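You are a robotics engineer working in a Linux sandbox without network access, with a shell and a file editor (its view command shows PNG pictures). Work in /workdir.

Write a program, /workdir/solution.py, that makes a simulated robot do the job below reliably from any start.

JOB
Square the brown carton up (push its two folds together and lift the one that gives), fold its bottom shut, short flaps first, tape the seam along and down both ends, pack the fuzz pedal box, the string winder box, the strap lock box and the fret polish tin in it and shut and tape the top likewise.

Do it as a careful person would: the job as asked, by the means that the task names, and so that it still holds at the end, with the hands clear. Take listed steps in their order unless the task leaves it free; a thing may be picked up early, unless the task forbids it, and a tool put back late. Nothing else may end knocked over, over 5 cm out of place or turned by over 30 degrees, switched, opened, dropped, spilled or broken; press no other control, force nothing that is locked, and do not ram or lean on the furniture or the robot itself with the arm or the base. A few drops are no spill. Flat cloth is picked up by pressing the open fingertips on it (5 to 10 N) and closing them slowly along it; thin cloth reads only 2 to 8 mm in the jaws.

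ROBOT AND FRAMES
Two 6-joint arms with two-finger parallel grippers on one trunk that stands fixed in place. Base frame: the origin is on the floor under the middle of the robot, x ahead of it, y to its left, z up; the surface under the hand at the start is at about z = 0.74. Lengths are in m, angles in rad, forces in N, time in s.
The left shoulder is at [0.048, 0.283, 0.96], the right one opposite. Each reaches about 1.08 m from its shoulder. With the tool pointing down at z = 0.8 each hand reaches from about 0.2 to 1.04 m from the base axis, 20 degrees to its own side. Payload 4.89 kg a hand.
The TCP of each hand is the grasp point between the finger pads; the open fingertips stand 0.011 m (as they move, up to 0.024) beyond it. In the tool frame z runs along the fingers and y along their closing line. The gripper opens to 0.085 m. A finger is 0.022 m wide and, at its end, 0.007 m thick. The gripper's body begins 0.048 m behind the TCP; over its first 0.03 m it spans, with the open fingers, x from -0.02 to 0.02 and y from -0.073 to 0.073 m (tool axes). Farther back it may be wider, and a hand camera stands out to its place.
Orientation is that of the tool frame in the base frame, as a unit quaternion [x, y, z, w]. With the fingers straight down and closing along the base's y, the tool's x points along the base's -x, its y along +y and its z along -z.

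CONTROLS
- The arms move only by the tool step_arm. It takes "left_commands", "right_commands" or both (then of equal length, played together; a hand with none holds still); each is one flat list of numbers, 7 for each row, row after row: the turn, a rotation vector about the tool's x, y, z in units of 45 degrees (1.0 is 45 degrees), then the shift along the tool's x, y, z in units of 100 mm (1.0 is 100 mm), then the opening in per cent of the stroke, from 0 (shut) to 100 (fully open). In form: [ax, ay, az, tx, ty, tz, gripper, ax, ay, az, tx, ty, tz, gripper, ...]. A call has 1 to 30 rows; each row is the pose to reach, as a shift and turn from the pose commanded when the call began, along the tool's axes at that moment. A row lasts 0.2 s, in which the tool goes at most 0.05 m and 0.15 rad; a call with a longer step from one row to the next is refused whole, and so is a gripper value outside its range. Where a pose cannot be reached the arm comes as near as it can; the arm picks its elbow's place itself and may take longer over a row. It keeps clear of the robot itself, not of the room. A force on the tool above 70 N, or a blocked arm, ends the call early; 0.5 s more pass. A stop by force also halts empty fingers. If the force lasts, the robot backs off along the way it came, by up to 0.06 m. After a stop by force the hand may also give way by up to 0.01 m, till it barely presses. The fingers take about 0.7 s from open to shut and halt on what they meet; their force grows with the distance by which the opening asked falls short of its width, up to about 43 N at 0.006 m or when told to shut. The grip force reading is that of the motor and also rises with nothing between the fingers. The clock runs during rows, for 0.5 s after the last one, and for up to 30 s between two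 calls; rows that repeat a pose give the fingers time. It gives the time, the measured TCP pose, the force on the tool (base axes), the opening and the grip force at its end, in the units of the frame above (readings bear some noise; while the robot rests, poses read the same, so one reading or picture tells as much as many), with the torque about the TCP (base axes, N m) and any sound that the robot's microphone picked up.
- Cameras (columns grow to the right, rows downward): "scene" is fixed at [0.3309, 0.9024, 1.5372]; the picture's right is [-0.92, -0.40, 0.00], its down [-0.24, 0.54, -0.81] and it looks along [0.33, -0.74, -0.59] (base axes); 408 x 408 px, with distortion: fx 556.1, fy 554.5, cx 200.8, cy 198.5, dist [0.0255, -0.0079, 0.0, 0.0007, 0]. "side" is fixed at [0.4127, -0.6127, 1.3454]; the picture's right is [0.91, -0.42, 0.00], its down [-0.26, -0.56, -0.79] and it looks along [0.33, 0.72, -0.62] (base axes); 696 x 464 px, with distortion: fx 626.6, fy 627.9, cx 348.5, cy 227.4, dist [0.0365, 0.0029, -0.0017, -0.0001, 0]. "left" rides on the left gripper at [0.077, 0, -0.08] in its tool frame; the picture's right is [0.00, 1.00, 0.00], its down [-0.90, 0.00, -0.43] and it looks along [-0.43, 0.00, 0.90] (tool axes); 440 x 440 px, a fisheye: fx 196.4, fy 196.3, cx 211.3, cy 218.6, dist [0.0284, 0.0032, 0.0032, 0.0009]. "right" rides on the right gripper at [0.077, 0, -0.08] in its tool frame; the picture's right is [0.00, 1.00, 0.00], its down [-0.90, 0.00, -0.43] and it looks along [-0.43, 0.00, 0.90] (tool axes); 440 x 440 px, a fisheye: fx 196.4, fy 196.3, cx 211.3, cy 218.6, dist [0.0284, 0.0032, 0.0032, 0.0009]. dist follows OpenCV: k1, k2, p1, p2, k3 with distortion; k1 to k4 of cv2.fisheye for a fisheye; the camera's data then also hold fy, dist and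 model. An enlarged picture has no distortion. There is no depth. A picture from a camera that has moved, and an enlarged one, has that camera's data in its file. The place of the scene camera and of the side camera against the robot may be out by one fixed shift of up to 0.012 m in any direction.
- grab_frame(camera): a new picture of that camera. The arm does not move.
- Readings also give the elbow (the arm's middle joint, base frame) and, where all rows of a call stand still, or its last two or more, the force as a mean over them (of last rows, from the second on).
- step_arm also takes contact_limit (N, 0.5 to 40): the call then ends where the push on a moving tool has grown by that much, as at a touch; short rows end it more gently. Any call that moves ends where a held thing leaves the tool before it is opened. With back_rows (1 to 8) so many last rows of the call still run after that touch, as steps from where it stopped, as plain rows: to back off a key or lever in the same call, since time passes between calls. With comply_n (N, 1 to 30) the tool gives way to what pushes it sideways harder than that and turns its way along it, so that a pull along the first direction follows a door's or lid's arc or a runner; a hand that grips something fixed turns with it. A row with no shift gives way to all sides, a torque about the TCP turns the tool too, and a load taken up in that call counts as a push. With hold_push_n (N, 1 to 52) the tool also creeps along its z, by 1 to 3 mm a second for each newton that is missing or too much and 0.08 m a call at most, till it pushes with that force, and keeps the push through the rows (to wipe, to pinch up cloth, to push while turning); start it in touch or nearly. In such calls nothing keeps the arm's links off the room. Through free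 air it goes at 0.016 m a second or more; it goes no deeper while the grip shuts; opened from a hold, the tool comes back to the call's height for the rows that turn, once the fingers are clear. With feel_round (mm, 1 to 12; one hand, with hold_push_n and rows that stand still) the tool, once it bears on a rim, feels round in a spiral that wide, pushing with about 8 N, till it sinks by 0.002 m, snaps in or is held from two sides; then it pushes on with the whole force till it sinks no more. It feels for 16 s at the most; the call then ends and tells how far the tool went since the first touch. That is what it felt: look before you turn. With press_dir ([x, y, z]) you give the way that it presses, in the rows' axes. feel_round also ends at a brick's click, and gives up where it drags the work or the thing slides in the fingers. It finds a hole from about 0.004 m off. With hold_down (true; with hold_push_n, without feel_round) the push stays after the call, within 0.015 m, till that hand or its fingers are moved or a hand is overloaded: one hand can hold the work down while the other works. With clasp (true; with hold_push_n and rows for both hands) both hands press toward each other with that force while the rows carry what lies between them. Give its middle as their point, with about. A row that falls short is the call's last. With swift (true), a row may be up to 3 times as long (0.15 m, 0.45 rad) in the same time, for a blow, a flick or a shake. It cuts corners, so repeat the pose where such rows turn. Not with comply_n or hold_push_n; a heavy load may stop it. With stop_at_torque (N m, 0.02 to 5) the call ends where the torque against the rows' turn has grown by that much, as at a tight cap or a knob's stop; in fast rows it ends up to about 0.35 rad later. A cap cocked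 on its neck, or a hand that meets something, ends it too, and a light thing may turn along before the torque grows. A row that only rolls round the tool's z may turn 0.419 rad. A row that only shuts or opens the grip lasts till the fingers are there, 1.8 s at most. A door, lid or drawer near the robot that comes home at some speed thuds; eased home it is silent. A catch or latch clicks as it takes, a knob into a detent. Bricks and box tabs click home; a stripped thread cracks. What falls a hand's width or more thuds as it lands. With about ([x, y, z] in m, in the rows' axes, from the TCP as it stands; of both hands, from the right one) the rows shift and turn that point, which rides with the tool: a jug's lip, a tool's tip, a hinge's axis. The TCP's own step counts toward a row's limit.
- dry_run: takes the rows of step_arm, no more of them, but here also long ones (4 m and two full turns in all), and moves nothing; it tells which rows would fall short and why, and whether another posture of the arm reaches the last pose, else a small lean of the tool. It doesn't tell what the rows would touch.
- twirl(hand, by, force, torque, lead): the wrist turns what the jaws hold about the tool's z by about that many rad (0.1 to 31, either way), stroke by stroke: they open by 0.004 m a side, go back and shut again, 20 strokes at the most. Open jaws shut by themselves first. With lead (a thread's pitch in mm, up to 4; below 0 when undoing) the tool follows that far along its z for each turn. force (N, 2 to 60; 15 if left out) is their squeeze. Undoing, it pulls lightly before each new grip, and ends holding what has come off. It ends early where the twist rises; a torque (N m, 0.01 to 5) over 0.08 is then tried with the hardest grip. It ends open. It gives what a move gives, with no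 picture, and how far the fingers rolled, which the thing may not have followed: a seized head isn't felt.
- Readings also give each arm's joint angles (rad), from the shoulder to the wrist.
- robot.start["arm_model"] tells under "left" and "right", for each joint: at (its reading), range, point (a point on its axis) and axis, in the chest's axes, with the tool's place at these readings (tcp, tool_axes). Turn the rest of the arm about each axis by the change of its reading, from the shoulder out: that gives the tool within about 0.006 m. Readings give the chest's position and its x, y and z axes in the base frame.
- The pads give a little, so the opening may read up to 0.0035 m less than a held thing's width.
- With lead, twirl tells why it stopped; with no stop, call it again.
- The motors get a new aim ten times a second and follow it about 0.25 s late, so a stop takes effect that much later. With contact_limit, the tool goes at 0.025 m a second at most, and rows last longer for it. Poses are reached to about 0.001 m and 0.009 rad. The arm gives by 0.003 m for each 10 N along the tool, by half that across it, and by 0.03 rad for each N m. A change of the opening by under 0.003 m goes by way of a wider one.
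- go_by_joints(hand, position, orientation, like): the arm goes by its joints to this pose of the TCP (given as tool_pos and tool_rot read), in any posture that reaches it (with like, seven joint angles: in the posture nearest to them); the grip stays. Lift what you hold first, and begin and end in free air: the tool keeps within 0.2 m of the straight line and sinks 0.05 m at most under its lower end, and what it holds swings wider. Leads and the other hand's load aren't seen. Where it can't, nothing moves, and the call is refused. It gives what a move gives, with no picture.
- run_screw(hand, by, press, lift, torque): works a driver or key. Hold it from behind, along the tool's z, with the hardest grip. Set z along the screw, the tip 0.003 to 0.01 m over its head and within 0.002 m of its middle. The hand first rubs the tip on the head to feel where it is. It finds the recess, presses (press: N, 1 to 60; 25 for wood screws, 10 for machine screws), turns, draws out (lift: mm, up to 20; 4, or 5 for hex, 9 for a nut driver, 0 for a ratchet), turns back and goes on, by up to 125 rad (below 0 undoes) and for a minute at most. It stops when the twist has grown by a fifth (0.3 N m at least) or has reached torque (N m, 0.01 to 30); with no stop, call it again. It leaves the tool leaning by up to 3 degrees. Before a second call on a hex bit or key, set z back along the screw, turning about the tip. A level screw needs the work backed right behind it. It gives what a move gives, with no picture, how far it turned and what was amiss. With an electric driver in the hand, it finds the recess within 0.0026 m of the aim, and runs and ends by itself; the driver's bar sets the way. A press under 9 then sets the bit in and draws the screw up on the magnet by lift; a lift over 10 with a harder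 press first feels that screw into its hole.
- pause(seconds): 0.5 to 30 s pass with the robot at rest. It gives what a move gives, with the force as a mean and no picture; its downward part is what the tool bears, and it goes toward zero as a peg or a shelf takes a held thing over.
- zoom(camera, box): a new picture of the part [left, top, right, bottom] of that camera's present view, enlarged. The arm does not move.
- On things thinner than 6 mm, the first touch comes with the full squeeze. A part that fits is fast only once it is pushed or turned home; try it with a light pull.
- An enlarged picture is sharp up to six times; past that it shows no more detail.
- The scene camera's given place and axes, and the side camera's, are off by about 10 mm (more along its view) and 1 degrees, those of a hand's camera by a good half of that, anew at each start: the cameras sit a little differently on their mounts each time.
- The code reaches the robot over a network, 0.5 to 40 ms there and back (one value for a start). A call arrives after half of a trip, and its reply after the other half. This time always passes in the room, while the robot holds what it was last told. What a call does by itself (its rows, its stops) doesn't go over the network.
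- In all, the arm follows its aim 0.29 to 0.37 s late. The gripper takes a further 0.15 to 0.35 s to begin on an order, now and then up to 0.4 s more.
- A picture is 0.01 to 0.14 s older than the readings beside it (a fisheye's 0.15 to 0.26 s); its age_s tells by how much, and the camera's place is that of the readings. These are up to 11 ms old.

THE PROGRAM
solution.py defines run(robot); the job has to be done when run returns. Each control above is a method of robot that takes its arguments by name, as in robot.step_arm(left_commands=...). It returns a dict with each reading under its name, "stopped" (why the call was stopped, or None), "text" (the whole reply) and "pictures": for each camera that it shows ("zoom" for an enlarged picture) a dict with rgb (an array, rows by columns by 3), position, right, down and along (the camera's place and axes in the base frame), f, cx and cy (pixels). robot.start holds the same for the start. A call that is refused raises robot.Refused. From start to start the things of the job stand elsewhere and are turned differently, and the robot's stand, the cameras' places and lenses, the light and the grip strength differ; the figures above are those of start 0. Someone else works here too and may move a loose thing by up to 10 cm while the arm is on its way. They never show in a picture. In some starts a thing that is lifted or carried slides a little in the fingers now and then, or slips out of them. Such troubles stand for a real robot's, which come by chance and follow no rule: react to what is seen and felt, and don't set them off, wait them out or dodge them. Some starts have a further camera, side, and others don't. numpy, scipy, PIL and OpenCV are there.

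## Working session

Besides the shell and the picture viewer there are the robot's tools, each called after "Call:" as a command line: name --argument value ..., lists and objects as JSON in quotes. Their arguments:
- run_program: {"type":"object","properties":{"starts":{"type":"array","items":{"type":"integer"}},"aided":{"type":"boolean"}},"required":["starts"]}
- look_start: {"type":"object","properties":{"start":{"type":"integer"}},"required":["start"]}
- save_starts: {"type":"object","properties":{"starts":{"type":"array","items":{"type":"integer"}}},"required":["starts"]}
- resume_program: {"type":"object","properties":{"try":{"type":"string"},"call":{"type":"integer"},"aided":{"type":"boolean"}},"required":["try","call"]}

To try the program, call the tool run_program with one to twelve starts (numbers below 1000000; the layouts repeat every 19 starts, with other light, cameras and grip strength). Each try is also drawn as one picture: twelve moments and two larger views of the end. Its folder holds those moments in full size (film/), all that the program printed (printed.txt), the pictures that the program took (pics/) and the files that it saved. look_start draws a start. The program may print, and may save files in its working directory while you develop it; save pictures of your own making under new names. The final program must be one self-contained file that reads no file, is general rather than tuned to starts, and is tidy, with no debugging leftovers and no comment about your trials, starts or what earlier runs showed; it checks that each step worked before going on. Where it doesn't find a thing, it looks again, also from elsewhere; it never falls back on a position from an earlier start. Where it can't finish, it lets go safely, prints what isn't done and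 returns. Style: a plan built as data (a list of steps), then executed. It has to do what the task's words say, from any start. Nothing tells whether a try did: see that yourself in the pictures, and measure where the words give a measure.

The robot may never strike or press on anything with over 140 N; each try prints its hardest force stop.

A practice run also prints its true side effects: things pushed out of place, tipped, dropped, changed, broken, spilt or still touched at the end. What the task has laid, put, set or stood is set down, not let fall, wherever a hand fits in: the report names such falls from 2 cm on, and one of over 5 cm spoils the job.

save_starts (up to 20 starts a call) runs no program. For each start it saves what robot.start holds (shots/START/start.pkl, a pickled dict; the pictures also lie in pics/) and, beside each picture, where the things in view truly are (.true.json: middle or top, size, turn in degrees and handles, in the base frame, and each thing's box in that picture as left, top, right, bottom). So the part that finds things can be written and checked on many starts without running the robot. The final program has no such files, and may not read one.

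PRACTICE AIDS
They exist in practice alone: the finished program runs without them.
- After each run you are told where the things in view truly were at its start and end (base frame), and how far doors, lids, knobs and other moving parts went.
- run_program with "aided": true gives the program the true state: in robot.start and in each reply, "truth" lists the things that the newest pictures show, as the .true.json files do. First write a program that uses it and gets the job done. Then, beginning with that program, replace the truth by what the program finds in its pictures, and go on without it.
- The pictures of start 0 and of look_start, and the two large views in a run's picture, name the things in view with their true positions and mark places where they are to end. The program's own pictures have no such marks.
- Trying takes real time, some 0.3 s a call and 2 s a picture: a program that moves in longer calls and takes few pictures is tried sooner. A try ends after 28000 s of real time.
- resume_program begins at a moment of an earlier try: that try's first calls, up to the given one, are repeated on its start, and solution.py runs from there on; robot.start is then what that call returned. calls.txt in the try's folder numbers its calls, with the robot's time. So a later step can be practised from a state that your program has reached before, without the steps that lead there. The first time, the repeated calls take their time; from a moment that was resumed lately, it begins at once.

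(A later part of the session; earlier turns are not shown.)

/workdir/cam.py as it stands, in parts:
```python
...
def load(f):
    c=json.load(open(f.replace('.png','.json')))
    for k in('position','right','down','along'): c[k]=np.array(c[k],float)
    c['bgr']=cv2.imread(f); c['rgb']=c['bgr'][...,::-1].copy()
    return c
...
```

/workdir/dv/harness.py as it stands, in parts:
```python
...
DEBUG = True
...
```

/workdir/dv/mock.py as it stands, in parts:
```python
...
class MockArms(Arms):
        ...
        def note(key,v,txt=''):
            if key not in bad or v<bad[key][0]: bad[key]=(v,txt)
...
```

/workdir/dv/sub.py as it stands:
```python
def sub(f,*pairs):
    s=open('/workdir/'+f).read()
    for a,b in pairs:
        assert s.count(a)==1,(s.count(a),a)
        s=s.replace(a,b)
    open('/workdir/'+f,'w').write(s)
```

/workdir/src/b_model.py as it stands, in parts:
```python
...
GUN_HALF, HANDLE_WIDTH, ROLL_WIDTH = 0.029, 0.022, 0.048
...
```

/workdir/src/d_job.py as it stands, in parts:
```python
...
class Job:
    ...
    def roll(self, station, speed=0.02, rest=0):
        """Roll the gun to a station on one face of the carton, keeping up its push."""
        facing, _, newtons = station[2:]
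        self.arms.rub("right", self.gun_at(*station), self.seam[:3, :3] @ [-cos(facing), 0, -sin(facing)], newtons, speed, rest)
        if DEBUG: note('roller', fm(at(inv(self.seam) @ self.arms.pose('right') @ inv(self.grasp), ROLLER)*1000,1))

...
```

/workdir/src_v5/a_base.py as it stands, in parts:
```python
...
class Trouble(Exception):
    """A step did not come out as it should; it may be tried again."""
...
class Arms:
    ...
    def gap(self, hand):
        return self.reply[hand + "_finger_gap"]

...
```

Call:
resume_program --try "063_start390" --call 111 --aided true

```text
start 390: the program ran to its end; ended at 486 s after 43 calls; force stops 0; side effects: none; picture: runs/068_start390/film.png
truly, at the start (base frame, m): brown carton middle [0.713, -0.18, 0.742], turned -90.0 degrees; fuzz pedal box middle [0.65, -0.01, 0.761], turned 0.0 degrees; brown carton inside top [0.668, -0.18, 0.813], turned -90.0 degrees; string winder box middle [0.79, -0.01, 0.755], turned 0.0 degrees; strap lock box middle [0.639, 0.146, 0.753], turned -157.0 degrees; fret polish tin middle [0.819, 0.099, 0.755], turned 24.0 degrees; brown carton back bottom flap middle [0.627, -0.32, 0.751], turned to 0.0 degrees (shut 90.0, open 0.0); brown carton right bottom flap middle [0.631, -0.35, 0.744], turned to -0.0 degrees (shut 90.0, open 0.0); bass knob middle [0.546, 0.205, 0.749], turned -90.0 degrees; bridge saddle middle [0.49, 0.205, 0.749], turned -90.0 degrees; bridge thumb nut middle [0.546, 0.26, 0.75], turned -90.0 degrees; bridge saddle middle [0.49, 0.26, 0.749], turned -90.0 degrees; brown carton back wall middle [0.713, -0.32, 0.751], turned to 178.0 degrees (shut 90.0, open 0.0); bass knob middle [0.602, 0.26, 0.749], turned -90.0 degrees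; brown carton right wall middle [0.713, -0.35, 0.744], turned to 2.0 degrees (shut 90.0, open 0.0); bridge thumb nut middle [0.546, 0.315, 0.75], turned -90.0 degrees
truly, at the end (base frame, m): brown carton middle [0.667, -0.275, 0.861], turned -28.0 degrees; fuzz pedal box middle [0.65, -0.01, 0.761], turned 0.0 degrees; brown carton inside top [0.7, -0.211, 0.906], turned -28.0 degrees; string winder box middle [0.79, -0.01, 0.755], turned 0.0 degrees; strap lock box middle [0.639, 0.146, 0.753], turned -157.0 degrees; fret polish tin middle [0.819, 0.099, 0.755], turned 24.0 degrees; brown carton front bottom flap middle [0.684, -0.243, 0.912], turned to 90.1 degrees (shut 90.0, open 0.0); brown carton back bottom flap middle [0.723, -0.183, 0.912], turned to 90.3 degrees (shut 90.0, open 0.0); brown carton left bottom flap middle [0.644, -0.183, 0.908], turned to 90.0 degrees (shut 90.0, open 0.0); brown carton right bottom flap middle [0.763, -0.243, 0.908], turned to 90.0 degrees (shut 90.0, open 0.0); brown carton back wall middle [0.74, -0.151, 0.861], turned to 92.7 degrees (shut 90.0, open 0.0); brown carton left wall middle [0.613, -0.165, 0.861], turned to 87.3 degrees (shut 90.0, open 0.0); brown carton right wall middle [0.793, -0.261, 0.861], turned to 87.3 degrees (shut 90.0, open 0.0); brown carton front top flap middle [0.667, -0.274, 0.775], turned to 0.8 degrees (shut 90.0, open 0.0); brown carton back top flap middle [0.739, -0.152, 0.775], turned to 1.9 degrees (shut 90.0, open 0.0); brown carton left top flap middle [0.613, -0.165, 0.779], turned to -0.0 degrees (shut 90.0, open 0.0)
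truly, parts that move: brown carton back bottom flap turns from 90 (shut) to 0 (open) degrees: 0 at the start, -1.4 to 90.4 on the way, 90.3 at the end; brown carton right bottom flap turns from 90 (shut) to 0 (open) degrees: -0 at the start, -0 to 113.7 on the way, 90 at the end; brown carton back wall turns from 90 (shut) to 0 (open) degrees: 178 at the start, 46.6 to 178 on the way, 92.7 at the end; brown carton right wall turns from 90 (shut) to 0 (open) degrees: 2 at the start, 2 to 133.4 on the way, 87.3 at the end; brown carton back top flap turns from 90 (shut) to 0 (open) degrees: 0 at the start, -0.1 to 2.2 on the way, 1.9 at the end; brown carton front bottom flap turns from 90 (shut) to 0 (open) degrees: 0 at the start, 0 to 90.3 on the way, 90.1 at the end; brown carton left wall turns from 90 (shut) to 0 (open) degrees: 2 at the start, 2 to 133.4 on the way, 87.3 at the end; brown carton left top flap turns from 90 (shut) to 0 (open) degrees: 0 at the start, 0 to 0 on the way, -0 at the end
The carton is packed, shut and taped.
```

```bash
cd /workdir; cat runs/068*/log.txt | cut -c1-200
```

```text
== 11 tape the bottom (458 s)
[112] tape:458 l(651,-187,1011) F(-0.1,0.0,-0.1) g58
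[113] tape:459 l(649,-187,938) F(1.4,-1.3,8.5) g60
[114] tape:460 l(650,-187,934) F(1.0,-0.6,20.6) g62
[115] carry_:391 r(720,-407,1002) F(-0.5,0.1,-3.1) g22
[116] carry_:392 r(751,-392,1072) F(-0.0,0.3,-3.8) g22
      sag 2.8 true handle(3,-0,1) sag 2.0
[118] tape:463 r(804,-272,1070) F(0.4,0.1,-4.0) g22
[119] tape:464 r(790,-266,1071) F(0.7,-0.3,-4.6) g22
    >> touch
      settle (-2.8,-0.0,-0.0)
[120] roll:429 r(786,-264,1071) F(5.1,-2.6,-2.8) g22
      roller (116.6,-0.7,-49.9)
[121] roll:429 r(780,-260,1107) F(3.3,-1.6,-4.0) g22
    >> heard: rip
      roller (114.7,-1.1,-13.3)
[122] climb:445 r(754,-246,1137) F(4.1,-1.9,2.5) g22
    >> heard: rip
[123] climb:445 r(752,-246,1139) F(0.5,-0.4,2.3) g22
[124] roll:429 r(751,-245,1139) F(0.6,-0.7,4.4) g22
      roller (92.8,-1.3,16.2)
[125] roll:429 r(761,-250,1142) F(0.2,-0.5,4.5) g22
    >> heard: rip
      roller (53.2,-0.1,16.9)
[126] roll:429 r(733,-235,1140) F(0.4,-0.2,2.6) g22
    >> heard: rip, rip
      roller (2.8,-0.8,16.9)
      settle (0.0,0.0,4.9)
[127] tape:478 l(644,-186,937) F(0.4,-0.1,-0.4) g58
    >> stopped in row 4 (left hand): the held thing left the tool; the commanded pose is now the measured one
[128] tape:478 l(640,-187,970) F(-0.1,-0.3,0.3) g58
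[129] tape:478 l(640,-187,970) F(-0.1,0.1,0.3) g58
[130] tape:479 l(734,-157,951) F(-0.2,-0.0,0.1) g0
[131] tape:480 l(734,-157,938) F(-0.3,0.2,1.4) g0
[132] tape:481 l(734,-156,938) F(-1.9,1.9,20.9) g0
[133] roll:429 r(653,-192,1142) F(0.7,0.9,5.5) g22
    >> heard: rip, rip, rip
      roller (-48.5,-0.3,11.8)
[134] roll:429 r(561,-143,1131) F(0.6,-0.3,3.8) g22
    >> heard: rip, rip, rip
      roller (-90.7,-0.4,11.4)
[135] tape:484 r(461,-87,1050) F(1.2,-0.4,-4.0) g22
[136] roll:429 r(468,-90,1053) F(-3.7,2.1,-4.0) g22
    >> heard: rip
      roller (-110.6,-0.1,-11.8)
[137] roll:429 r(469,-92,1006) F(-4.6,2.8,-3.9) g22
    >> heard: rip, rip
      roller (-109.6,0.4,-59.8)
[138] tape:492 r(488,-102,1025) F(-2.9,1.6,-4.3) g22
[139] tape:492 r(498,-108,1033) F(-1.7,1.4,-4.9) g22
    >> heard: snap
[140] tape:495 r(503,-111,1163) F(-0.6,-0.3,-4.5) g22
[141] carry_:391 r(626,-425,874) F(-0.1,0.1,-3.9) g22
[142] carry_:391 r(602,-550,807) F(0.0,0.0,-4.6) g22
[143] carry_:392 r(691,-552,797) F(0.5,-0.0,-4.2) g22
[144] put_gu:397 r(687,-547,770) F(0.0,-0.3,-3.1) g22
    >> touch
[145] put_gu:398 r(688,-548,770) F(-0.1,0.1,-0.5) g60
[146] put_gu:400 r(638,-553,816) F(-0.3,-0.1,-0.1) g60
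[147] tape:497 l(734,-137,974) F(-0.2,-0.2,-0.1) g0
[148] inspec:68 l(680,-55,1134) F(0.1,-0.0,0.1) g0
[149] inspec:68 l(680,-55,1134) F(-0.3,-0.2,0.2) g0
   SEEN 0.65 flaps 703,-213 y-28.0 s2.3 f(90,90,90,90)  err(-0.2,-0.0) y-0.0 s-0.3 true f(90,90,90,90) rms0.4 tilt90 
      taped ##########################
== 12 have the tape gun back in its place after the bottom (837 s)
[151] find_g:321 l(645,98,1134) F(-0.2,-0.2,-0.0) g0 r(730,-556,988) F(0.1,0.3,-0.0) g60
      spot 0.89 0 (0.89,0.41)
   SEEN gun (671,-550) y6 err(-1.4,-0.5) -0.1
!! The carton is packed, shut and taped.
[153] let_go:91 l(635,114,1168) F(-1.0,-0.2,0.0) g0 r(721,-557,1028) F(0.5,-0.7,-0.1) g60
[154] let_go:93 l(679,-54,1135) F(0.2,0.0,-0.0) g0 r(678,-376,1135) F(-0.1,0.1,-0.1) g60
== end (864 s)
```

```bash
cd /workdir; cat > /tmp/e.py <<'E'
exec(open('/workdir/dv/sub.py').read())
sub('src/d_job.py',('''        if DEBUG: note('roller',''','''        if self.arms.gap("right") > HANDLE_WIDTH + 0.006:
            raise Trouble("the tape gun is caught and twists in the fingers")
        if DEBUG: note('roller','''))
E
python3 /tmp/e.py; cat > dv/peek.py <<'E'
import glob,pickle,sys,cv2,numpy as np
rows=[]
for d in sys.argv[1:]:
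    ims=[]
    for f in sorted(glob.glob(glob.glob(f'runs/{d}*')[0]+'/look_*.pkl')):
        try: L=pickle.load(open(f,'rb'))
        except Exception as e: continue
        if L['kind']=='peek': ims.append(cv2.putText(cv2.resize(np.ascontiguousarray(L['views'][-1]['rgb'][...,::-1]),(330,330)),d,(4,14),0,.5,(0,255,255)))
    rows+=ims
while len(rows)%4: rows.append(np.zeros((330,330,3),np.uint8))
cv2.imwrite('v/a.png',np.vstack([np.hstack(rows[i:i+4]) for i in range(0,len(rows),4)]))
E
python3 dv/peek.py 063_start381 063_start383 063_start386 063_start392 063_start393 063_start397; grep -h taped runs/063*/log.txt | grep '#' | tr -s ' ' | paste -sd' '
```

```text
 taped ##########################  taped #######################...  taped ##########################  taped ##########################  taped #########################.  taped ##########################  taped ##########################  taped #########################.  taped ##########################  taped .#########################  taped ##########################  taped ######################....  taped ##########################  taped ##########################  taped #######################...  taped ##########################  taped ##########################  taped ######################....  taped ##########################  taped ..########################  taped ##########################  taped .###################......  taped ##########################  taped ##########################  taped ##########################
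```

View /workdir/v/a.png

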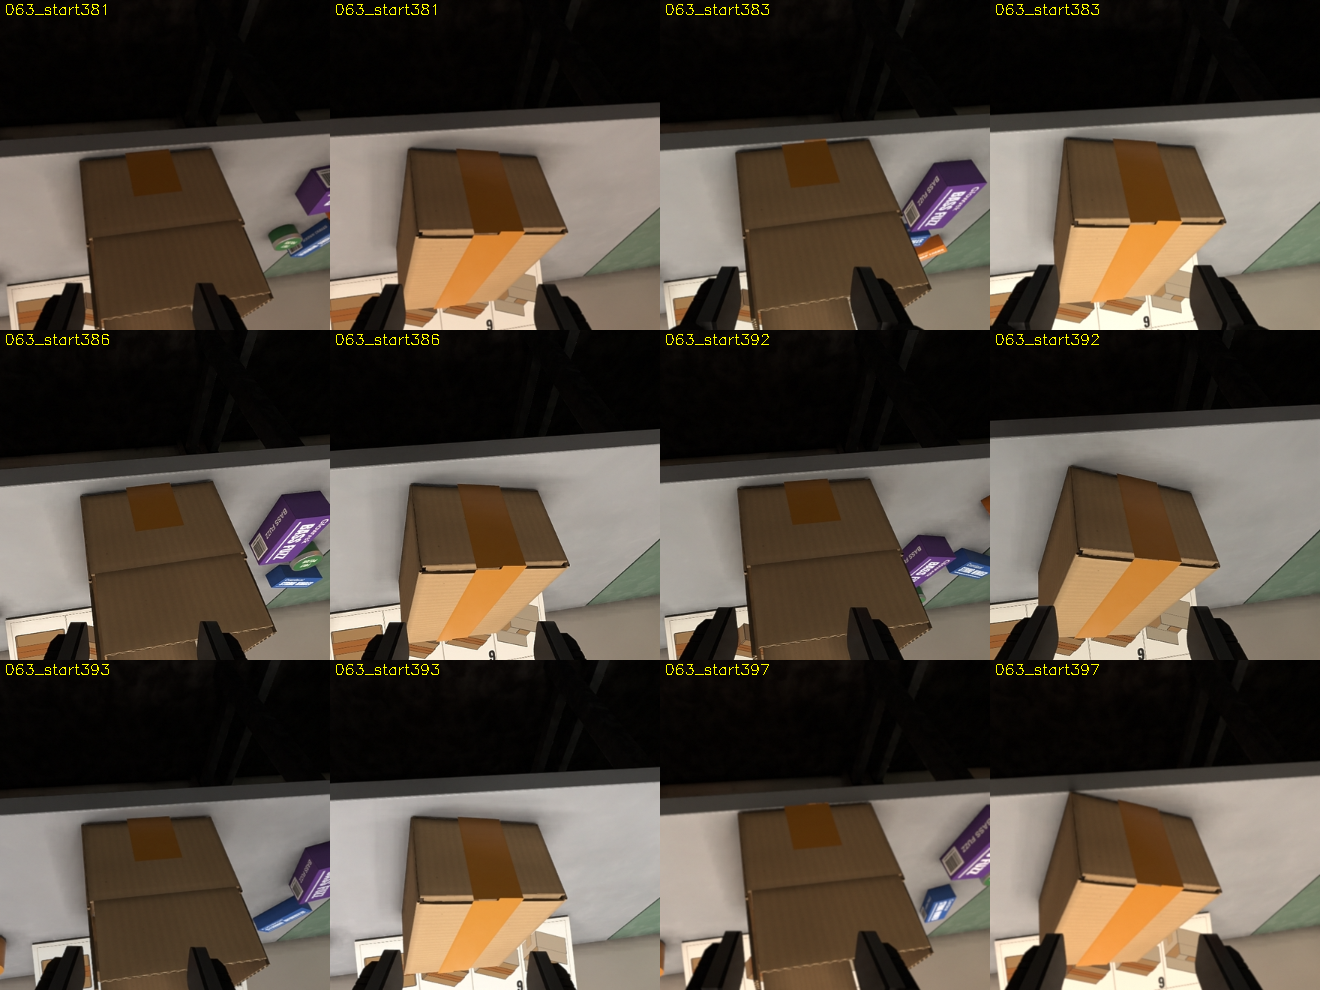

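```bash
cd /workdir; python3 dv/mock.py all 2>&1 | cut -c1-200 | tail -30; ./mk
```

```text
   only partly in view strap lock box 0.875
calls 294 pics 68 time 1022.6000000000004
```

Call:
run_program --starts '[570,572,575,578,579,580,581,583,584,585,586,588]' --aided true

```text
start 570: the program ran to its end; ended at 1141 s after 380 calls; force stops 0; side effects: none; picture: runs/069_start570/film.png
truly, at the start (base frame, m): brown carton middle [0.763, -0.03, 0.742], turned -90.0 degrees; fuzz pedal box middle [0.68, 0.146, 0.761], turned -159.0 degrees; brown carton inside top [0.718, -0.03, 0.813], turned -90.0 degrees; string winder box middle [0.904, 0.191, 0.755], turned -164.0 degrees; strap lock box middle [0.656, 0.241, 0.753], turned -92.0 degrees; fret polish tin middle [0.8, 0.198, 0.755], turned -60.0 degrees; brown carton back bottom flap middle [0.677, -0.17, 0.751], turned to 0.0 degrees (shut 90.0, open 0.0); bass knob middle [0.596, 0.355, 0.749], turned -90.0 degrees; brown carton right bottom flap middle [0.681, -0.2, 0.744], turned to -0.0 degrees (shut 90.0, open 0.0); bass knob middle [0.652, 0.41, 0.749], turned -90.0 degrees; bridge thumb nut middle [0.596, 0.41, 0.75], turned -90.0 degrees; bridge saddle middle [0.54, 0.355, 0.749], turned -90.0 degrees; brown carton back wall middle [0.763, -0.17, 0.751], turned to 178.0 degrees (shut 90.0, open 0.0); bass knob middle [0.652, 0.465, 0.749], turned -90.0 degrees; bridge saddle middle [0.54, 0.41, 0.749], turned -90.0 degrees; bridge thumb nut middle [0.596, 0.465, 0.75], turned -90.0 degrees
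truly, at the end (base frame, m): brown carton middle [0.715, -0.135, 0.792], turned 168.0 degrees; fuzz pedal box middle [0.77, -0.03, 0.768], turned 167.0 degrees; brown carton inside top [0.73, -0.064, 0.748], turned 168.0 degrees; string winder box middle [0.759, -0.103, 0.762], turned 168.0 degrees; strap lock box middle [0.659, -0.097, 0.76], turned 168.0 degrees; fret polish tin middle [0.686, -0.03, 0.762], turned -91.0 degrees; brown carton front top flap middle [0.723, -0.1, 0.843], turned to 90.1 degrees (shut 90.0, open 0.0); brown carton back top flap middle [0.732, -0.028, 0.843], turned to 90.3 degrees (shut 90.0, open 0.0); brown carton right top flap middle [0.663, -0.049, 0.839], turned to 90.0 degrees (shut 90.0, open 0.0); brown carton left top flap middle [0.792, -0.079, 0.839], turned to 90.0 degrees (shut 90.0, open 0.0); brown carton back wall middle [0.739, 0.007, 0.792], turned to 92.6 degrees (shut 90.0, open 0.0); brown carton right wall middle [0.628, -0.043, 0.792], turned to 87.4 degrees (shut 90.0, open 0.0); brown carton left wall middle [0.827, -0.084, 0.792], turned to 87.4 degrees (shut 90.0, open 0.0); brown carton front bottom flap middle [0.723, -0.1, 0.742], turned to 90.0 degrees (shut 90.0, open 0.0); brown carton back bottom flap middle [0.732, -0.028, 0.742], turned to 90.0 degrees (shut 90.0, open 0.0); brown carton right bottom flap middle [0.663, -0.049, 0.745], turned to 89.7 degrees (shut 90.0, open 0.0)
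truly, parts that move: brown carton back bottom flap turns from 90 (shut) to 0 (open) degrees: 0 at the start, -1.5 to 90.4 on the way, 90 at the end; brown carton right bottom flap turns from 90 (shut) to 0 (open) degrees: -0 at the start, -0 to 112.3 on the way, 89.7 at the end; brown carton back wall turns from 90 (shut) to 0 (open) degrees: 178 at the start, 45.3 to 178 on the way, 92.6 at the end; brown carton left bottom flap turns from 90 (shut) to 0 (open) degrees: 0 at the start, 0 to 115.6 on the way, 89.7 at the end; brown carton right wall turns from 90 (shut) to 0 (open) degrees: 2 at the start, 2 to 134.7 on the way, 87.4 at the end; brown carton left wall turns from 90 (shut) to 0 (open) degrees: 2 at the start, 2 to 134.7 on the way, 87.4 at the end; brown carton left top flap turns from 90 (shut) to 0 (open) degrees: 0 at the start, 0 to 117.1 on the way, 90 at the end; brown carton right top flap turns from 90 (shut) to 0 (open) degrees: -0 at the start, -1.8 to 117.9 on the way, 90 at the end
The carton is packed, shut and taped.

start 572: the program ran to its end; ended at 1259 s after 427 calls; force stops 0; side effects: none; picture: runs/069_start572/film.png
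truly, at the start (base frame, m): brown carton middle [0.756, -0.158, 0.742], turned -85.0 degrees; fuzz pedal box middle [0.882, 0.14, 0.761], turned 153.0 degrees; brown carton inside top [0.712, -0.162, 0.813], turned -85.0 degrees; string winder box middle [0.838, 0.02, 0.755], turned -78.0 degrees; strap lock box middle [0.697, 0.024, 0.753], turned -117.0 degrees; fret polish tin middle [0.957, 0.039, 0.755], turned 63.0 degrees; brown carton right bottom flap middle [0.689, -0.335, 0.744], turned to -0.0 degrees (shut 90.0, open 0.0); brown carton back bottom flap middle [0.682, -0.305, 0.751], turned to 0.0 degrees (shut 90.0, open 0.0); brown carton right wall middle [0.771, -0.328, 0.744], turned to 2.0 degrees (shut 90.0, open 0.0); brown carton back wall middle [0.768, -0.298, 0.751], turned to 178.0 degrees (shut 90.0, open 0.0); red tape gun middle [0.813, -0.558, 0.769], turned 8.0 degrees; brown carton right top flap middle [0.853, -0.32, 0.744], turned to -0.0 degrees (shut 90.0, open 0.0); bridge thumb nut middle [0.596, 0.26, 0.75], turned -90.0 degrees; bridge thumb nut middle [0.596, 0.315, 0.75], turned -90.0 degrees; bass knob middle [0.652, 0.26, 0.749], turned -90.0 degrees; brown carton back top flap middle [0.854, -0.29, 0.751], turned to 0.0 degrees (shut 90.0, open 0.0)
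truly, at the end (base frame, m): brown carton middle [0.713, -0.32, 0.792], turned 157.0 degrees; fuzz pedal box middle [0.794, -0.23, 0.768], turned 157.0 degrees; brown carton inside top [0.741, -0.254, 0.748], turned 157.0 degrees; string winder box middle [0.765, -0.298, 0.762], turned -23.0 degrees; strap lock box middle [0.673, -0.273, 0.76], turned 153.0 degrees; fret polish tin middle [0.708, -0.213, 0.762], turned 27.0 degrees; brown carton front top flap middle [0.727, -0.287, 0.843], turned to 90.2 degrees (shut 90.0, open 0.0); brown carton back top flap middle [0.755, -0.22, 0.843], turned to 90.3 degrees (shut 90.0, open 0.0); brown carton right top flap middle [0.68, -0.228, 0.839], turned to 89.9 degrees (shut 90.0, open 0.0); brown carton left top flap middle [0.802, -0.279, 0.839], turned to 89.9 degrees (shut 90.0, open 0.0); brown carton back wall middle [0.768, -0.187, 0.792], turned to 90.3 degrees (shut 90.0, open 0.0); brown carton right wall middle [0.647, -0.214, 0.792], turned to 89.7 degrees (shut 90.0, open 0.0); brown carton left wall middle [0.835, -0.293, 0.792], turned to 89.7 degrees (shut 90.0, open 0.0); brown carton front bottom flap middle [0.727, -0.287, 0.742], turned to 90.0 degrees (shut 90.0, open 0.0); brown carton back bottom flap middle [0.755, -0.22, 0.742], turned to 90.0 degrees (shut 90.0, open 0.0); red tape gun middle [0.814, -0.559, 0.769], turned 8.0 degrees
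truly, parts that move: brown carton right bottom flap turns from 90 (shut) to 0 (open) degrees: -0 at the start, -0.1 to 113.4 on the way, 89.7 at the end; brown carton back bottom flap turns from 90 (shut) to 0 (open) degrees: 0 at the start, -1.4 to 90.4 on the way, 90 at the end; brown carton right wall turns from 90 (shut) to 0 (open) degrees: 2 at the start, 2 to 135 on the way, 89.7 at the end; brown carton back wall turns from 90 (shut) to 0 (open) degrees: 178 at the start, 45 to 178 on the way, 90.3 at the end; brown carton right top flap turns from 90 (shut) to 0 (open) degrees: -0 at the start, -0 to 120.1 on the way, 89.9 at the end; brown carton back top flap turns from 90 (shut) to 0 (open) degrees: 0 at the start, -1.4 to 90.4 on the way, 90.3 at the end; brown carton left wall turns from 90 (shut) to 0 (open) degrees: 2 at the start, 2 to 135 on the way, 89.7 at the end; brown carton left top flap turns from 90 (shut) to 0 (open) degrees: 0 at the start, -0.5 to 116.8 on the way, 89.9 at the end
pack the fuzz pedal box: what the left hand held slipped out
pack the strap lock box: what the left hand held slipped out
The carton is packed, shut and taped.

start 575: the program ran to its end; ended at 1188 s after 398 calls; force stops 0; side effects: none; picture: runs/069_start575/film.png
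truly, at the start (base frame, m): brown carton middle [0.763, -0.08, 0.742], turned -90.0 degrees; fuzz pedal box middle [0.7, 0.09, 0.761], turned 0.0 degrees; brown carton inside top [0.718, -0.08, 0.813], turned -90.0 degrees; string winder box middle [0.897, 0.135, 0.755], turned -77.0 degrees; strap lock box middle [0.703, 0.228, 0.753], turned 76.0 degrees; fret polish tin middle [0.808, 0.146, 0.755], turned -55.0 degrees; bass knob middle [0.596, 0.305, 0.749], turned -90.0 degrees; bridge thumb nut middle [0.596, 0.36, 0.75], turned -90.0 degrees; bass knob middle [0.652, 0.36, 0.749], turned -90.0 degrees; bridge saddle middle [0.54, 0.305, 0.749], turned -90.0 degrees; bridge thumb nut middle [0.596, 0.415, 0.75], turned -90.0 degrees; bridge saddle middle [0.54, 0.36, 0.749], turned -90.0 degrees; bass knob middle [0.652, 0.415, 0.749], turned -90.0 degrees; bridge saddle middle [0.54, 0.415, 0.749], turned -90.0 degrees; bridge thumb nut middle [0.596, 0.47, 0.75], turned -90.0 degrees; bass knob middle [0.652, 0.47, 0.749], turned -90.0 degrees
truly, at the end (base frame, m): brown carton middle [0.714, -0.183, 0.792], turned 168.0 degrees; fuzz pedal box middle [0.772, -0.078, 0.768], turned -12.0 degrees; brown carton inside top [0.728, -0.112, 0.748], turned 168.0 degrees; string winder box middle [0.76, -0.151, 0.762], turned -12.0 degrees; strap lock box middle [0.66, -0.145, 0.76], turned -14.0 degrees; fret polish tin middle [0.688, -0.079, 0.762], turned -21.0 degrees; brown carton front top flap middle [0.721, -0.148, 0.843], turned to 90.2 degrees (shut 90.0, open 0.0); brown carton back top flap middle [0.73, -0.076, 0.843], turned to 90.3 degrees (shut 90.0, open 0.0); brown carton right top flap middle [0.661, -0.097, 0.839], turned to 90.0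 degrees (shut 90.0, open 0.0); brown carton left top flap middle [0.79, -0.126, 0.839], turned to 90.0 degrees (shut 90.0, open 0.0); brown carton back wall middle [0.737, -0.041, 0.792], turned to 92.4 degrees (shut 90.0, open 0.0); brown carton right wall middle [0.626, -0.091, 0.792], turned to 87.6 degrees (shut 90.0, open 0.0); brown carton left wall middle [0.825, -0.132, 0.792], turned to 87.6 degrees (shut 90.0, open 0.0); brown carton front bottom flap middle [0.721, -0.148, 0.742], turned to 90.0 degrees (shut 90.0, open 0.0); brown carton back bottom flap middle [0.73, -0.076, 0.742], turned to 90.0 degrees (shut 90.0, open 0.0); red tape gun middle [0.809, -0.423, 0.769], turned 4.0 degrees
truly, parts that move: brown carton back bottom flap turns from 90 (shut) to 0 (open) degrees: 0 at the start, -1.4 to 90.3 on the way, 90 at the end; brown carton right bottom flap turns from 90 (shut) to 0 (open) degrees: -0 at the start, -0.1 to 113.5 on the way, 89.7 at the end; brown carton back wall turns from 90 (shut) to 0 (open) degrees: 178 at the start, 45.1 to 178 on the way, 92.4 at the end; brown carton right wall turns from 90 (shut) to 0 (open) degrees: 2 at the start, 2 to 134.9 on the way, 87.6 at the end; brown carton left wall turns from 90 (shut) to 0 (open) degrees: 2 at the start, 2 to 134.9 on the way, 87.6 at the end; brown carton left top flap turns from 90 (shut) to 0 (open) degrees: 0 at the start, -0.7 to 114.4 on the way, 90 at the end; brown carton right top flap turns from 90 (shut) to 0 (open) degrees: -0 at the start, -0.1 to 116.7 on the way, 90 at the end; brown carton left bottom flap turns from 90 (shut) to 0 (open) degrees: 0 at the start, 0 to 113.4 on the way, 89.7 at the end
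pack the fret polish tin: the fret polish tin has been moved
The carton is packed, shut and taped.

start 578: the program ran to its end; ended at 1165 s after 387 calls; force stops 0; side effects: none; picture: runs/069_start578/film.png
truly, at the start (base frame, m): fuzz pedal box middle [0.66, -0.024, 0.761], turned -156.0 degrees; brown carton inside top [0.719, -0.202, 0.813], turned -99.0 degrees; string winder box middle [0.801, 0.066, 0.755], turned -163.0 degrees; strap lock box middle [0.703, 0.119, 0.753], turned -81.0 degrees; fret polish tin middle [0.914, 0.08, 0.755], turned 33.0 degrees; brown carton back bottom flap middle [0.656, -0.334, 0.751], turned to 0.0 degrees (shut 90.0, open 0.0); brown carton right bottom flap middle [0.655, -0.364, 0.744], turned to -0.0 degrees (shut 90.0, open 0.0); brown carton front bottom flap middle [0.678, -0.196, 0.742], turned to 0.0 degrees (shut 90.0, open 0.0); brown carton back wall middle [0.741, -0.347, 0.751], turned to 178.0 degrees (shut 90.0, open 0.0); brown carton left bottom flap middle [0.686, -0.166, 0.748], turned to 0.0 degrees (shut 90.0, open 0.0); brown carton right wall middle [0.736, -0.377, 0.744], turned to 2.0 degrees (shut 90.0, open 0.0); bridge saddle middle [0.54, 0.205, 0.749], turned -90.0 degrees; bass knob middle [0.596, 0.205, 0.749], turned -90.0 degrees; brown carton left wall middle [0.768, -0.179, 0.748], turned to 2.0 degrees (shut 90.0, open 0.0); bridge saddle middle [0.54, 0.26, 0.749], turned -90.0 degrees; bridge thumb nut middle [0.596, 0.26, 0.75], turned -90.0 degrees
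truly, at the end (base frame, m): brown carton middle [0.717, -0.317, 0.792], turned 158.0 degrees; fuzz pedal box middle [0.792, -0.225, 0.768], turned 158.0 degrees; brown carton inside top [0.743, -0.251, 0.748], turned 158.0 degrees; string winder box middle [0.763, -0.292, 0.762], turned 158.0 degrees; strap lock box middle [0.67, -0.271, 0.76], turned -22.0 degrees; fret polish tin middle [0.703, -0.208, 0.762], turned 57.0 degrees; brown carton front top flap middle [0.73, -0.284, 0.843], turned to 90.2 degrees (shut 90.0, open 0.0); brown carton back top flap middle [0.751, -0.215, 0.843], turned to 90.3 degrees (shut 90.0, open 0.0); brown carton right top flap middle [0.68, -0.223, 0.839], turned to 90.0 degrees (shut 90.0, open 0.0); brown carton left top flap middle [0.802, -0.276, 0.839], turned to 90.0 degrees (shut 90.0, open 0.0); brown carton back wall middle [0.765, -0.182, 0.792], turned to 92.5 degrees (shut 90.0, open 0.0); brown carton right wall middle [0.646, -0.211, 0.792], turned to 87.5 degrees (shut 90.0, open 0.0); brown carton left wall middle [0.835, -0.288, 0.792], turned to 87.5 degrees (shut 90.0, open 0.0); brown carton front bottom flap middle [0.73, -0.284, 0.742], turned to 90.0 degrees (shut 90.0, open 0.0); brown carton back bottom flap middle [0.751, -0.215, 0.742], turned to 90.0 degrees (shut 90.0, open 0.0); brown carton left bottom flap middle [0.802, -0.276, 0.745], turned to 89.7 degrees (shut 90.0, open 0.0)
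truly, parts that move: brown carton back bottom flap turns from 90 (shut) to 0 (open) degrees: 0 at the start, -1.4 to 90.4 on the way, 90 at the end; brown carton right bottom flap turns from 90 (shut) to 0 (open) degrees: -0 at the start, -0.1 to 113.7 on the way, 89.7 at the end; brown carton front bottom flap turns from 90 (shut) to 0 (open) degrees: 0 at the start, -0.6 to 90.3 on the way, 90 at the end; brown carton back wall turns from 90 (shut) to 0 (open) degrees: 178 at the start, 45 to 178 on the way, 92.5 at the end; brown carton left bottom flap turns from 90 (shut) to 0 (open) degrees: 0 at the start, 0 to 114.1 on the way, 89.7 at the end; brown carton right wall turns from 90 (shut) to 0 (open) degrees: 2 at the start, 2 to 135 on the way, 87.5 at the end; brown carton left wall turns from 90 (shut) to 0 (open) degrees: 2 at the start, 2 to 135 on the way, 87.5 at the end; brown carton right top flap turns from 90 (shut) to 0 (open) degrees: -0 at the start, -1.4 to 118.2 on the way, 90 at the end
The carton is packed, shut and taped.

start 579: the program ran to its end; ended at 589 s after 204 calls; force stops 0; side effects: none; picture: runs/069_start579/film.png
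truly, at the start (base frame, m): fuzz pedal box middle [0.708, 0.059, 0.761], turned 159.0 degrees; brown carton inside top [0.718, -0.13, 0.813], turned -90.0 degrees; string winder box middle [0.858, 0.059, 0.755], turned 167.0 degrees; strap lock box middle [0.644, 0.187, 0.753], turned 117.0 degrees; fret polish tin middle [0.834, 0.167, 0.755], turned 97.0 degrees; brown carton back bottom flap middle [0.677, -0.27, 0.751], turned to 0.0 degrees (shut 90.0, open 0.0); brown carton back wall middle [0.763, -0.27, 0.751], turned to 178.0 degrees (shut 90.0, open 0.0); brown carton front bottom flap middle [0.677, -0.13, 0.742], turned to 0.0 degrees (shut 90.0, open 0.0); brown carton left bottom flap middle [0.681, -0.1, 0.748], turned to 0.0 degrees (shut 90.0, open 0.0); brown carton left wall middle [0.763, -0.1, 0.748], turned to 2.0 degrees (shut 90.0, open 0.0); brown carton back top flap middle [0.849, -0.27, 0.751], turned to 0.0 degrees (shut 90.0, open 0.0); bass knob middle [0.596, 0.255, 0.749], turned -90.0 degrees; brown carton front top flap middle [0.849, -0.13, 0.742], turned to 0.0 degrees (shut 90.0, open 0.0); bass knob middle [0.652, 0.31, 0.749], turned -90.0 degrees; bridge saddle middle [0.54, 0.255, 0.749], turned -90.0 degrees; bridge thumb nut middle [0.596, 0.31, 0.75], turned -90.0 degrees
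truly, at the end (base frame, m): brown carton middle [0.709, -0.241, 0.792], turned 179.0 degrees; fuzz pedal box middle [0.708, 0.059, 0.761], turned 159.0 degrees; brown carton inside top [0.71, -0.169, 0.748], turned 179.0 degrees; string winder box middle [0.858, 0.059, 0.755], turned 167.0 degrees; strap lock box middle [0.644, 0.187, 0.753], turned 117.0 degrees; fret polish tin middle [0.834, 0.167, 0.755], turned 97.0 degrees; brown carton back top flap middle [0.706, -0.097, 0.879], turned to 0.9 degrees (shut 90.0, open 0.0); brown carton front top flap middle [0.709, -0.24, 0.879], turned to 0.8 degrees (shut 90.0, open 0.0); brown carton right top flap middle [0.606, -0.167, 0.875], turned to 0.1 degrees (shut 90.0, open 0.0); brown carton left top flap middle [0.809, -0.17, 0.875], turned to -0.0 degrees (shut 90.0, open 0.0); brown carton back wall middle [0.706, -0.097, 0.792], turned to 92.4 degrees (shut 90.0, open 0.0); brown carton right wall middle [0.606, -0.167, 0.792], turned to 87.6 degrees (shut 90.0, open 0.0); brown carton left wall middle [0.809, -0.17, 0.792], turned to 87.6 degrees (shut 90.0, open 0.0); brown carton back bottom flap middle [0.705, -0.133, 0.742], turned to 90.0 degrees (shut 90.0, open 0.0); brown carton front bottom flap middle [0.71, -0.205, 0.742], turned to 90.0 degrees (shut 90.0, open 0.0); brown carton right bottom flap middle [0.641, -0.166, 0.745], turned to 89.7 degrees (shut 90.0, open 0.0)
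truly, parts that move: brown carton back bottom flap turns from 90 (shut) to 0 (open) degrees: 0 at the start, -1.4 to 90.4 on the way, 90 at the end; brown carton back wall turns from 90 (shut) to 0 (open) degrees: 178 at the start, 45 to 178 on the way, 92.4 at the end; brown carton front bottom flap turns from 90 (shut) to 0 (open) degrees: 0 at the start, 0 to 90.3 on the way, 90 at the end; brown carton left bottom flap turns from 90 (shut) to 0 (open) degrees: 0 at the start, 0 to 114.5 on the way, 89.7 at the end; brown carton left wall turns from 90 (shut) to 0 (open) degrees: 2 at the start, 2 to 135 on the way, 87.6 at the end; brown carton back top flap turns from 90 (shut) to 0 (open) degrees: 0 at the start, -0.3 to 2.2 on the way, 0.9 at the end; brown carton front top flap turns from 90 (shut) to 0 (open) degrees: 0 at the start, -0.6 to 1.8 on the way, 0.8 at the end; brown carton left top flap turns from 90 (shut) to 0 (open) degrees: 0 at the start, 0 to 0 on the way, -0 at the end
Stopped at 'find the things to pack': it did not work in three goes.
Not done: find the things to pack; slide the carton toward them; pack the fuzz pedal box; make room beside the fuzz pedal box; pack the string winder box; pack the strap lock box; make room beside the strap lock box; pack the fret polish tin; turn the carton for taping its top; fold the far short flap of the top; fold the near short flap of the top; fold the long flaps of the top; take the tape gun for the top; tape the top; have the tape gun back in its place after the top.

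start 580: the program ran to its end; ended at 1141 s after 381 calls; force stops 0; side effects: none; picture: runs/069_start580/film.png
truly, at the start (base frame, m): brown carton middle [0.713, -0.18, 0.742], turned -90.0 degrees; fuzz pedal box middle [0.65, -0.01, 0.761], turned 0.0 degrees; brown carton inside top [0.668, -0.18, 0.813], turned -90.0 degrees; string winder box middle [0.79, -0.01, 0.755], turned 0.0 degrees; strap lock box middle [0.639, 0.146, 0.753], turned -157.0 degrees; fret polish tin middle [0.819, 0.099, 0.755], turned 24.0 degrees; brown carton back bottom flap middle [0.627, -0.32, 0.751], turned to 0.0 degrees (shut 90.0, open 0.0); thumb rest middle [0.71, 0.285, 0.749], turned 0.0 degrees; bass knob middle [0.602, 0.26, 0.749], turned -90.0 degrees; bass knob middle [0.602, 0.315, 0.749], turned -90.0 degrees; control plate middle [0.73, 0.352, 0.752], turned 0.0 degrees; brown carton back wall middle [0.713, -0.32, 0.751], turned to 178.0 degrees (shut 90.0, open 0.0); bass knob middle [0.602, 0.37, 0.749], turned -90.0 degrees; bridge thumb nut middle [0.546, 0.26, 0.75], turned -90.0 degrees; bridge thumb nut middle [0.546, 0.315, 0.75], turned -90.0 degrees; bass knob middle [0.546, 0.205, 0.749], turned -90.0 degrees
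truly, at the end (base frame, m): brown carton middle [0.668, -0.275, 0.792], turned 158.0 degrees; fuzz pedal box middle [0.743, -0.181, 0.768], turned -22.0 degrees; brown carton inside top [0.695, -0.208, 0.748], turned 158.0 degrees; string winder box middle [0.721, -0.252, 0.762], turned -21.0 degrees; strap lock box middle [0.624, -0.229, 0.76], turned 156.0 degrees; fret polish tin middle [0.658, -0.168, 0.762], turned 4.0 degrees; brown carton back top flap middle [0.703, -0.172, 0.843], turned to 90.3 degrees (shut 90.0, open 0.0); brown carton front top flap middle [0.681, -0.242, 0.843], turned to 90.2 degrees (shut 90.0, open 0.0); brown carton right top flap middle [0.631, -0.181, 0.839], turned to 90.0 degrees (shut 90.0, open 0.0); brown carton left top flap middle [0.753, -0.233, 0.839], turned to 90.0 degrees (shut 90.0, open 0.0); brown carton back wall middle [0.716, -0.139, 0.792], turned to 92.4 degrees (shut 90.0, open 0.0); brown carton right wall middle [0.598, -0.169, 0.792], turned to 87.6 degrees (shut 90.0, open 0.0); brown carton left wall middle [0.787, -0.244, 0.792], turned to 87.6 degrees (shut 90.0, open 0.0); brown carton back bottom flap middle [0.703, -0.172, 0.742], turned to 90.0 degrees (shut 90.0, open 0.0); brown carton front bottom flap middle [0.681, -0.242, 0.742], turned to 90.0 degrees (shut 90.0, open 0.0); red tape gun middle [0.761, -0.522, 0.769], turned 6.0 degrees
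truly, parts that move: brown carton back bottom flap turns from 90 (shut) to 0 (open) degrees: 0 at the start, -1.4 to 90.4 on the way, 90 at the end; brown carton back wall turns from 90 (shut) to 0 (open) degrees: 178 at the start, 45.2 to 178 on the way, 92.4 at the end; brown carton back top flap turns from 90 (shut) to 0 (open) degrees: 0 at the start, -0.8 to 90.4 on the way, 90.3 at the end; brown carton front bottom flap turns from 90 (shut) to 0 (open) degrees: 0 at the start, -0.6 to 90.3 on the way, 90 at the end; brown carton left wall turns from 90 (shut) to 0 (open) degrees: 2 at the start, 2 to 134.8 on the way, 87.6 at the end; brown carton left top flap turns from 90 (shut) to 0 (open) degrees: 0 at the start, -0.1 to 116.4 on the way, 90 at the end; brown carton left bottom flap turns from 90 (shut) to 0 (open) degrees: 0 at the start, 0 to 114.2 on the way, 89.7 at the end; brown carton front top flap turns from 90 (shut) to 0 (open) degrees: 0 at the start, 0 to 90.3 on the way, 90.2 at the end
The carton is packed, shut and taped.

start 581: the program ran to its end; ended at 1202 s after 403 calls; force stops 0; side effects: none; picture: runs/069_start581/film.png
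truly, at the start (base frame, m): brown carton middle [0.763, -0.13, 0.742], turned -90.0 degrees; fuzz pedal box middle [0.7, 0.04, 0.761], turned 0.0 degrees; brown carton inside top [0.718, -0.13, 0.813], turned -90.0 degrees; string winder box middle [0.89, 0.11, 0.755], turned 7.0 degrees; strap lock box middle [0.647, 0.175, 0.753], turned 95.0 degrees; fret polish tin middle [0.768, 0.154, 0.755], turned 144.0 degrees; bridge saddle middle [0.54, 0.255, 0.749], turned -90.0 degrees; bass knob middle [0.596, 0.255, 0.749], turned -90.0 degrees; bridge saddle middle [0.54, 0.31, 0.749], turned -90.0 degrees; bridge thumb nut middle [0.596, 0.31, 0.75], turned -90.0 degrees; bridge saddle middle [0.54, 0.365, 0.749], turned -90.0 degrees; bridge thumb nut middle [0.596, 0.365, 0.75], turned -90.0 degrees; bass knob middle [0.652, 0.31, 0.749], turned -90.0 degrees; bass knob middle [0.652, 0.365, 0.749], turned -90.0 degrees; bridge saddle middle [0.54, 0.42, 0.749], turned -90.0 degrees; bridge thumb nut middle [0.596, 0.42, 0.75], turned -90.0 degrees
truly, at the end (base frame, m): brown carton middle [0.704, -0.239, 0.792], turned 163.0 degrees; fuzz pedal box middle [0.771, -0.14, 0.768], turned -17.0 degrees; brown carton inside top [0.725, -0.171, 0.748], turned 163.0 degrees; string winder box middle [0.752, -0.212, 0.762], turned -17.0 degrees; strap lock box middle [0.656, -0.198, 0.76], turned -19.0 degrees; fret polish tin middle [0.684, -0.133, 0.762], turned 97.0 degrees; brown carton back top flap middle [0.729, -0.134, 0.843], turned to 90.3 degrees (shut 90.0, open 0.0); brown carton front top flap middle [0.714, -0.205, 0.843], turned to 90.2 degrees (shut 90.0, open 0.0); brown carton right top flap middle [0.659, -0.149, 0.839], turned to 89.9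 degrees (shut 90.0, open 0.0); brown carton left top flap middle [0.785, -0.19, 0.839], turned to 89.9 degrees (shut 90.0, open 0.0); brown carton back wall middle [0.74, -0.1, 0.792], turned to 92.6 degrees (shut 90.0, open 0.0); brown carton right wall middle [0.624, -0.14, 0.792], turned to 87.4 degrees (shut 90.0, open 0.0); brown carton left wall middle [0.819, -0.199, 0.792], turned to 87.4 degrees (shut 90.0, open 0.0); brown carton back bottom flap middle [0.729, -0.134, 0.742], turned to 90.0 degrees (shut 90.0, open 0.0); brown carton front bottom flap middle [0.714, -0.205, 0.742], turned to 90.0 degrees (shut 90.0, open 0.0); red tape gun middle [0.809, -0.472, 0.769], turned 6.0 degrees
truly, parts that move: brown carton back bottom flap turns from 90 (shut) to 0 (open) degrees: 0 at the start, -1.4 to 90.3 on the way, 90 at the end; brown carton right bottom flap turns from 90 (shut) to 0 (open) degrees: -0 at the start, -0 to 114.2 on the way, 89.7 at the end; brown carton back wall turns from 90 (shut) to 0 (open) degrees: 178 at the start, 45.5 to 178 on the way, 92.6 at the end; brown carton right wall turns from 90 (shut) to 0 (open) degrees: 2 at the start, 2 to 134.5 on the way, 87.4 at the end; brown carton left wall turns from 90 (shut) to 0 (open) degrees: 2 at the start, 2 to 134.5 on the way, 87.4 at the end; brown carton left top flap turns from 90 (shut) to 0 (open) degrees: 0 at the start, -0.4 to 116.2 on the way, 89.9 at the end; brown carton right top flap turns from 90 (shut) to 0 (open) degrees: -0 at the start, -0 to 118.4 on the way, 89.9 at the end; brown carton left bottom flap turns from 90 (shut) to 0 (open) degrees: 0 at the start, 0 to 114.6 on the way, 89.7 at the end
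pack the fret polish tin: what the left hand held slipped out
The carton is packed, shut and taped.

start 583: the program ran to its end; ended at 1197 s after 395 calls; force stops 0; side effects: none; picture: runs/069_start583/film.png
truly, at the start (base frame, m): brown carton middle [0.809, -0.157, 0.742], turned -81.0 degrees; fuzz pedal box middle [0.832, 0.07, 0.761], turned 17.0 degrees; brown carton inside top [0.765, -0.164, 0.813], turned -81.0 degrees; string winder box middle [0.984, 0.09, 0.755], turned 150.0 degrees; strap lock box middle [0.761, 0.194, 0.753], turned -20.0 degrees; fret polish tin middle [0.879, 0.17, 0.755], turned -38.0 degrees; bass knob middle [0.696, 0.255, 0.749], turned -90.0 degrees; bridge saddle middle [0.64, 0.255, 0.749], turned -90.0 degrees; bridge thumb nut middle [0.696, 0.31, 0.75], turned -90.0 degrees; bridge saddle middle [0.64, 0.31, 0.749], turned -90.0 degrees; bass knob middle [0.752, 0.31, 0.749], turned -90.0 degrees; bridge thumb nut middle [0.696, 0.365, 0.75], turned -90.0 degrees; bridge saddle middle [0.64, 0.365, 0.749], turned -90.0 degrees; bass knob middle [0.752, 0.365, 0.749], turned -90.0 degrees; bridge thumb nut middle [0.696, 0.42, 0.75], turned -90.0 degrees; bridge saddle middle [0.64, 0.42, 0.749], turned -90.0 degrees
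truly, at the end (base frame, m): brown carton middle [0.814, -0.291, 0.792], turned 168.0 degrees; fuzz pedal box middle [0.873, -0.187, 0.768], turned -12.0 degrees; brown carton inside top [0.829, -0.221, 0.748], turned 168.0 degrees; string winder box middle [0.864, -0.26, 0.762], turned 168.0 degrees; strap lock box middle [0.767, -0.253, 0.76], turned -15.0 degrees; fret polish tin middle [0.79, -0.188, 0.762], turned -61.0 degrees; brown carton back top flap middle [0.835, -0.185, 0.843], turned to 90.3 degrees (shut 90.0, open 0.0); brown carton front top flap middle [0.821, -0.256, 0.843], turned to 90.1 degrees (shut 90.0, open 0.0); brown carton right top flap middle [0.763, -0.206, 0.839], turned to 90.0 degrees (shut 90.0, open 0.0); brown carton left top flap middle [0.892, -0.235, 0.839], turned to 90.0 degrees (shut 90.0, open 0.0); brown carton back wall middle [0.842, -0.15, 0.792], turned to 91.0 degrees (shut 90.0, open 0.0); brown carton right wall middle [0.728, -0.199, 0.792], turned to 89.0 degrees (shut 90.0, open 0.0); brown carton left wall middle [0.927, -0.242, 0.792], turned to 89.0 degrees (shut 90.0, open 0.0); brown carton back bottom flap middle [0.835, -0.185, 0.742], turned to 90.0 degrees (shut 90.0, open 0.0); brown carton front bottom flap middle [0.821, -0.256, 0.742], turned to 90.0 degrees (shut 90.0, open 0.0); brown carton right bottom flap middle [0.763, -0.206, 0.745], turned to 89.7 degrees (shut 90.0, open 0.0)
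truly, parts that move: brown carton back bottom flap turns from 90 (shut) to 0 (open) degrees: 0 at the start, -1.4 to 90.3 on the way, 90 at the end; brown carton right bottom flap turns from 90 (shut) to 0 (open) degrees: -0 at the start, -0.1 to 114.4 on the way, 89.7 at the end; brown carton back wall turns from 90 (shut) to 0 (open) degrees: 178 at the start, 47.3 to 178 on the way, 91 at the end; brown carton front bottom flap turns from 90 (shut) to 0 (open) degrees: 0 at the start, -1.5 to 90.3 on the way, 90 at the end; brown carton left bottom flap turns from 90 (shut) to 0 (open) degrees: 0 at the start, 0 to 114.7 on the way, 89.7 at the end; brown carton right wall turns from 90 (shut) to 0 (open) degrees: 2 at the start, 2 to 132.7 on the way, 89 at the end; brown carton left wall turns from 90 (shut) to 0 (open) degrees: 2 at the start, 2 to 132.7 on the way, 89 at the end; brown carton left top flap turns from 90 (shut) to 0 (open) degrees: 0 at the start, -0.2 to 116.6 on the way, 90 at the end
The carton is packed, shut and taped.

start 584: the program ran to its end; ended at 1183 s after 395 calls; force stops 0; side effects: none; picture: runs/069_start584/film.png
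truly, at the start (base frame, m): fuzz pedal box middle [0.797, 0.113, 0.761], turned 174.0 degrees; brown carton inside top [0.804, -0.111, 0.813], turned -103.0 degrees; string winder box middle [1.003, 0.124, 0.755], turned -149.0 degrees; strap lock box middle [0.796, 0.23, 0.753], turned -90.0 degrees; fret polish tin middle [0.888, 0.208, 0.755], turned -77.0 degrees; brown carton back bottom flap middle [0.732, -0.238, 0.751], turned to 0.0 degrees (shut 90.0, open 0.0); brown carton right bottom flap middle [0.729, -0.268, 0.744], turned to -0.0 degrees (shut 90.0, open 0.0); brown carton back wall middle [0.816, -0.258, 0.751], turned to 178.0 degrees (shut 90.0, open 0.0); brown carton right wall middle [0.809, -0.287, 0.744], turned to 2.0 degrees (shut 90.0, open 0.0); bridge saddle middle [0.64, 0.305, 0.749], turned -90.0 degrees; bass knob middle [0.696, 0.305, 0.749], turned -90.0 degrees; brown carton front bottom flap middle [0.764, -0.102, 0.742], turned to 0.0 degrees (shut 90.0, open 0.0); brown carton right top flap middle [0.89, -0.305, 0.744], turned to -0.0 degrees (shut 90.0, open 0.0); brown carton back top flap middle [0.9, -0.277, 0.751], turned to 0.0 degrees (shut 90.0, open 0.0); bridge saddle middle [0.64, 0.36, 0.749], turned -90.0 degrees; bridge thumb nut middle [0.696, 0.36, 0.75], turned -90.0 degrees
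truly, at the end (base frame, m): brown carton middle [0.824, -0.213, 0.792], turned 168.0 degrees; fuzz pedal box middle [0.882, -0.109, 0.768], turned 168.0 degrees; brown carton inside top [0.839, -0.143, 0.748], turned 168.0 degrees; string winder box middle [0.87, -0.182, 0.762], turned 167.0 degrees; strap lock box middle [0.772, -0.177, 0.76], turned 168.0 degrees; fret polish tin middle [0.794, -0.109, 0.762], turned -109.0 degrees; brown carton back top flap middle [0.841, -0.107, 0.843], turned to 90.3 degrees (shut 90.0, open 0.0); brown carton front top flap middle [0.832, -0.179, 0.843], turned to 90.1 degrees (shut 90.0, open 0.0); brown carton right top flap middle [0.772, -0.127, 0.839], turned to 90.0 degrees (shut 90.0, open 0.0); brown carton left top flap middle [0.901, -0.158, 0.839], turned to 90.0 degrees (shut 90.0, open 0.0); brown carton back wall middle [0.848, -0.072, 0.792], turned to 92.7 degrees (shut 90.0, open 0.0); brown carton right wall middle [0.736, -0.121, 0.792], turned to 87.3 degrees (shut 90.0, open 0.0); brown carton left wall middle [0.936, -0.164, 0.792], turned to 87.3 degrees (shut 90.0, open 0.0); brown carton back bottom flap middle [0.841, -0.107, 0.742], turned to 90.0 degrees (shut 90.0, open 0.0); brown carton front bottom flap middle [0.832, -0.179, 0.742], turned to 90.0 degrees (shut 90.0, open 0.0); red tape gun middle [0.921, -0.465, 0.769], turned -3.0 degrees
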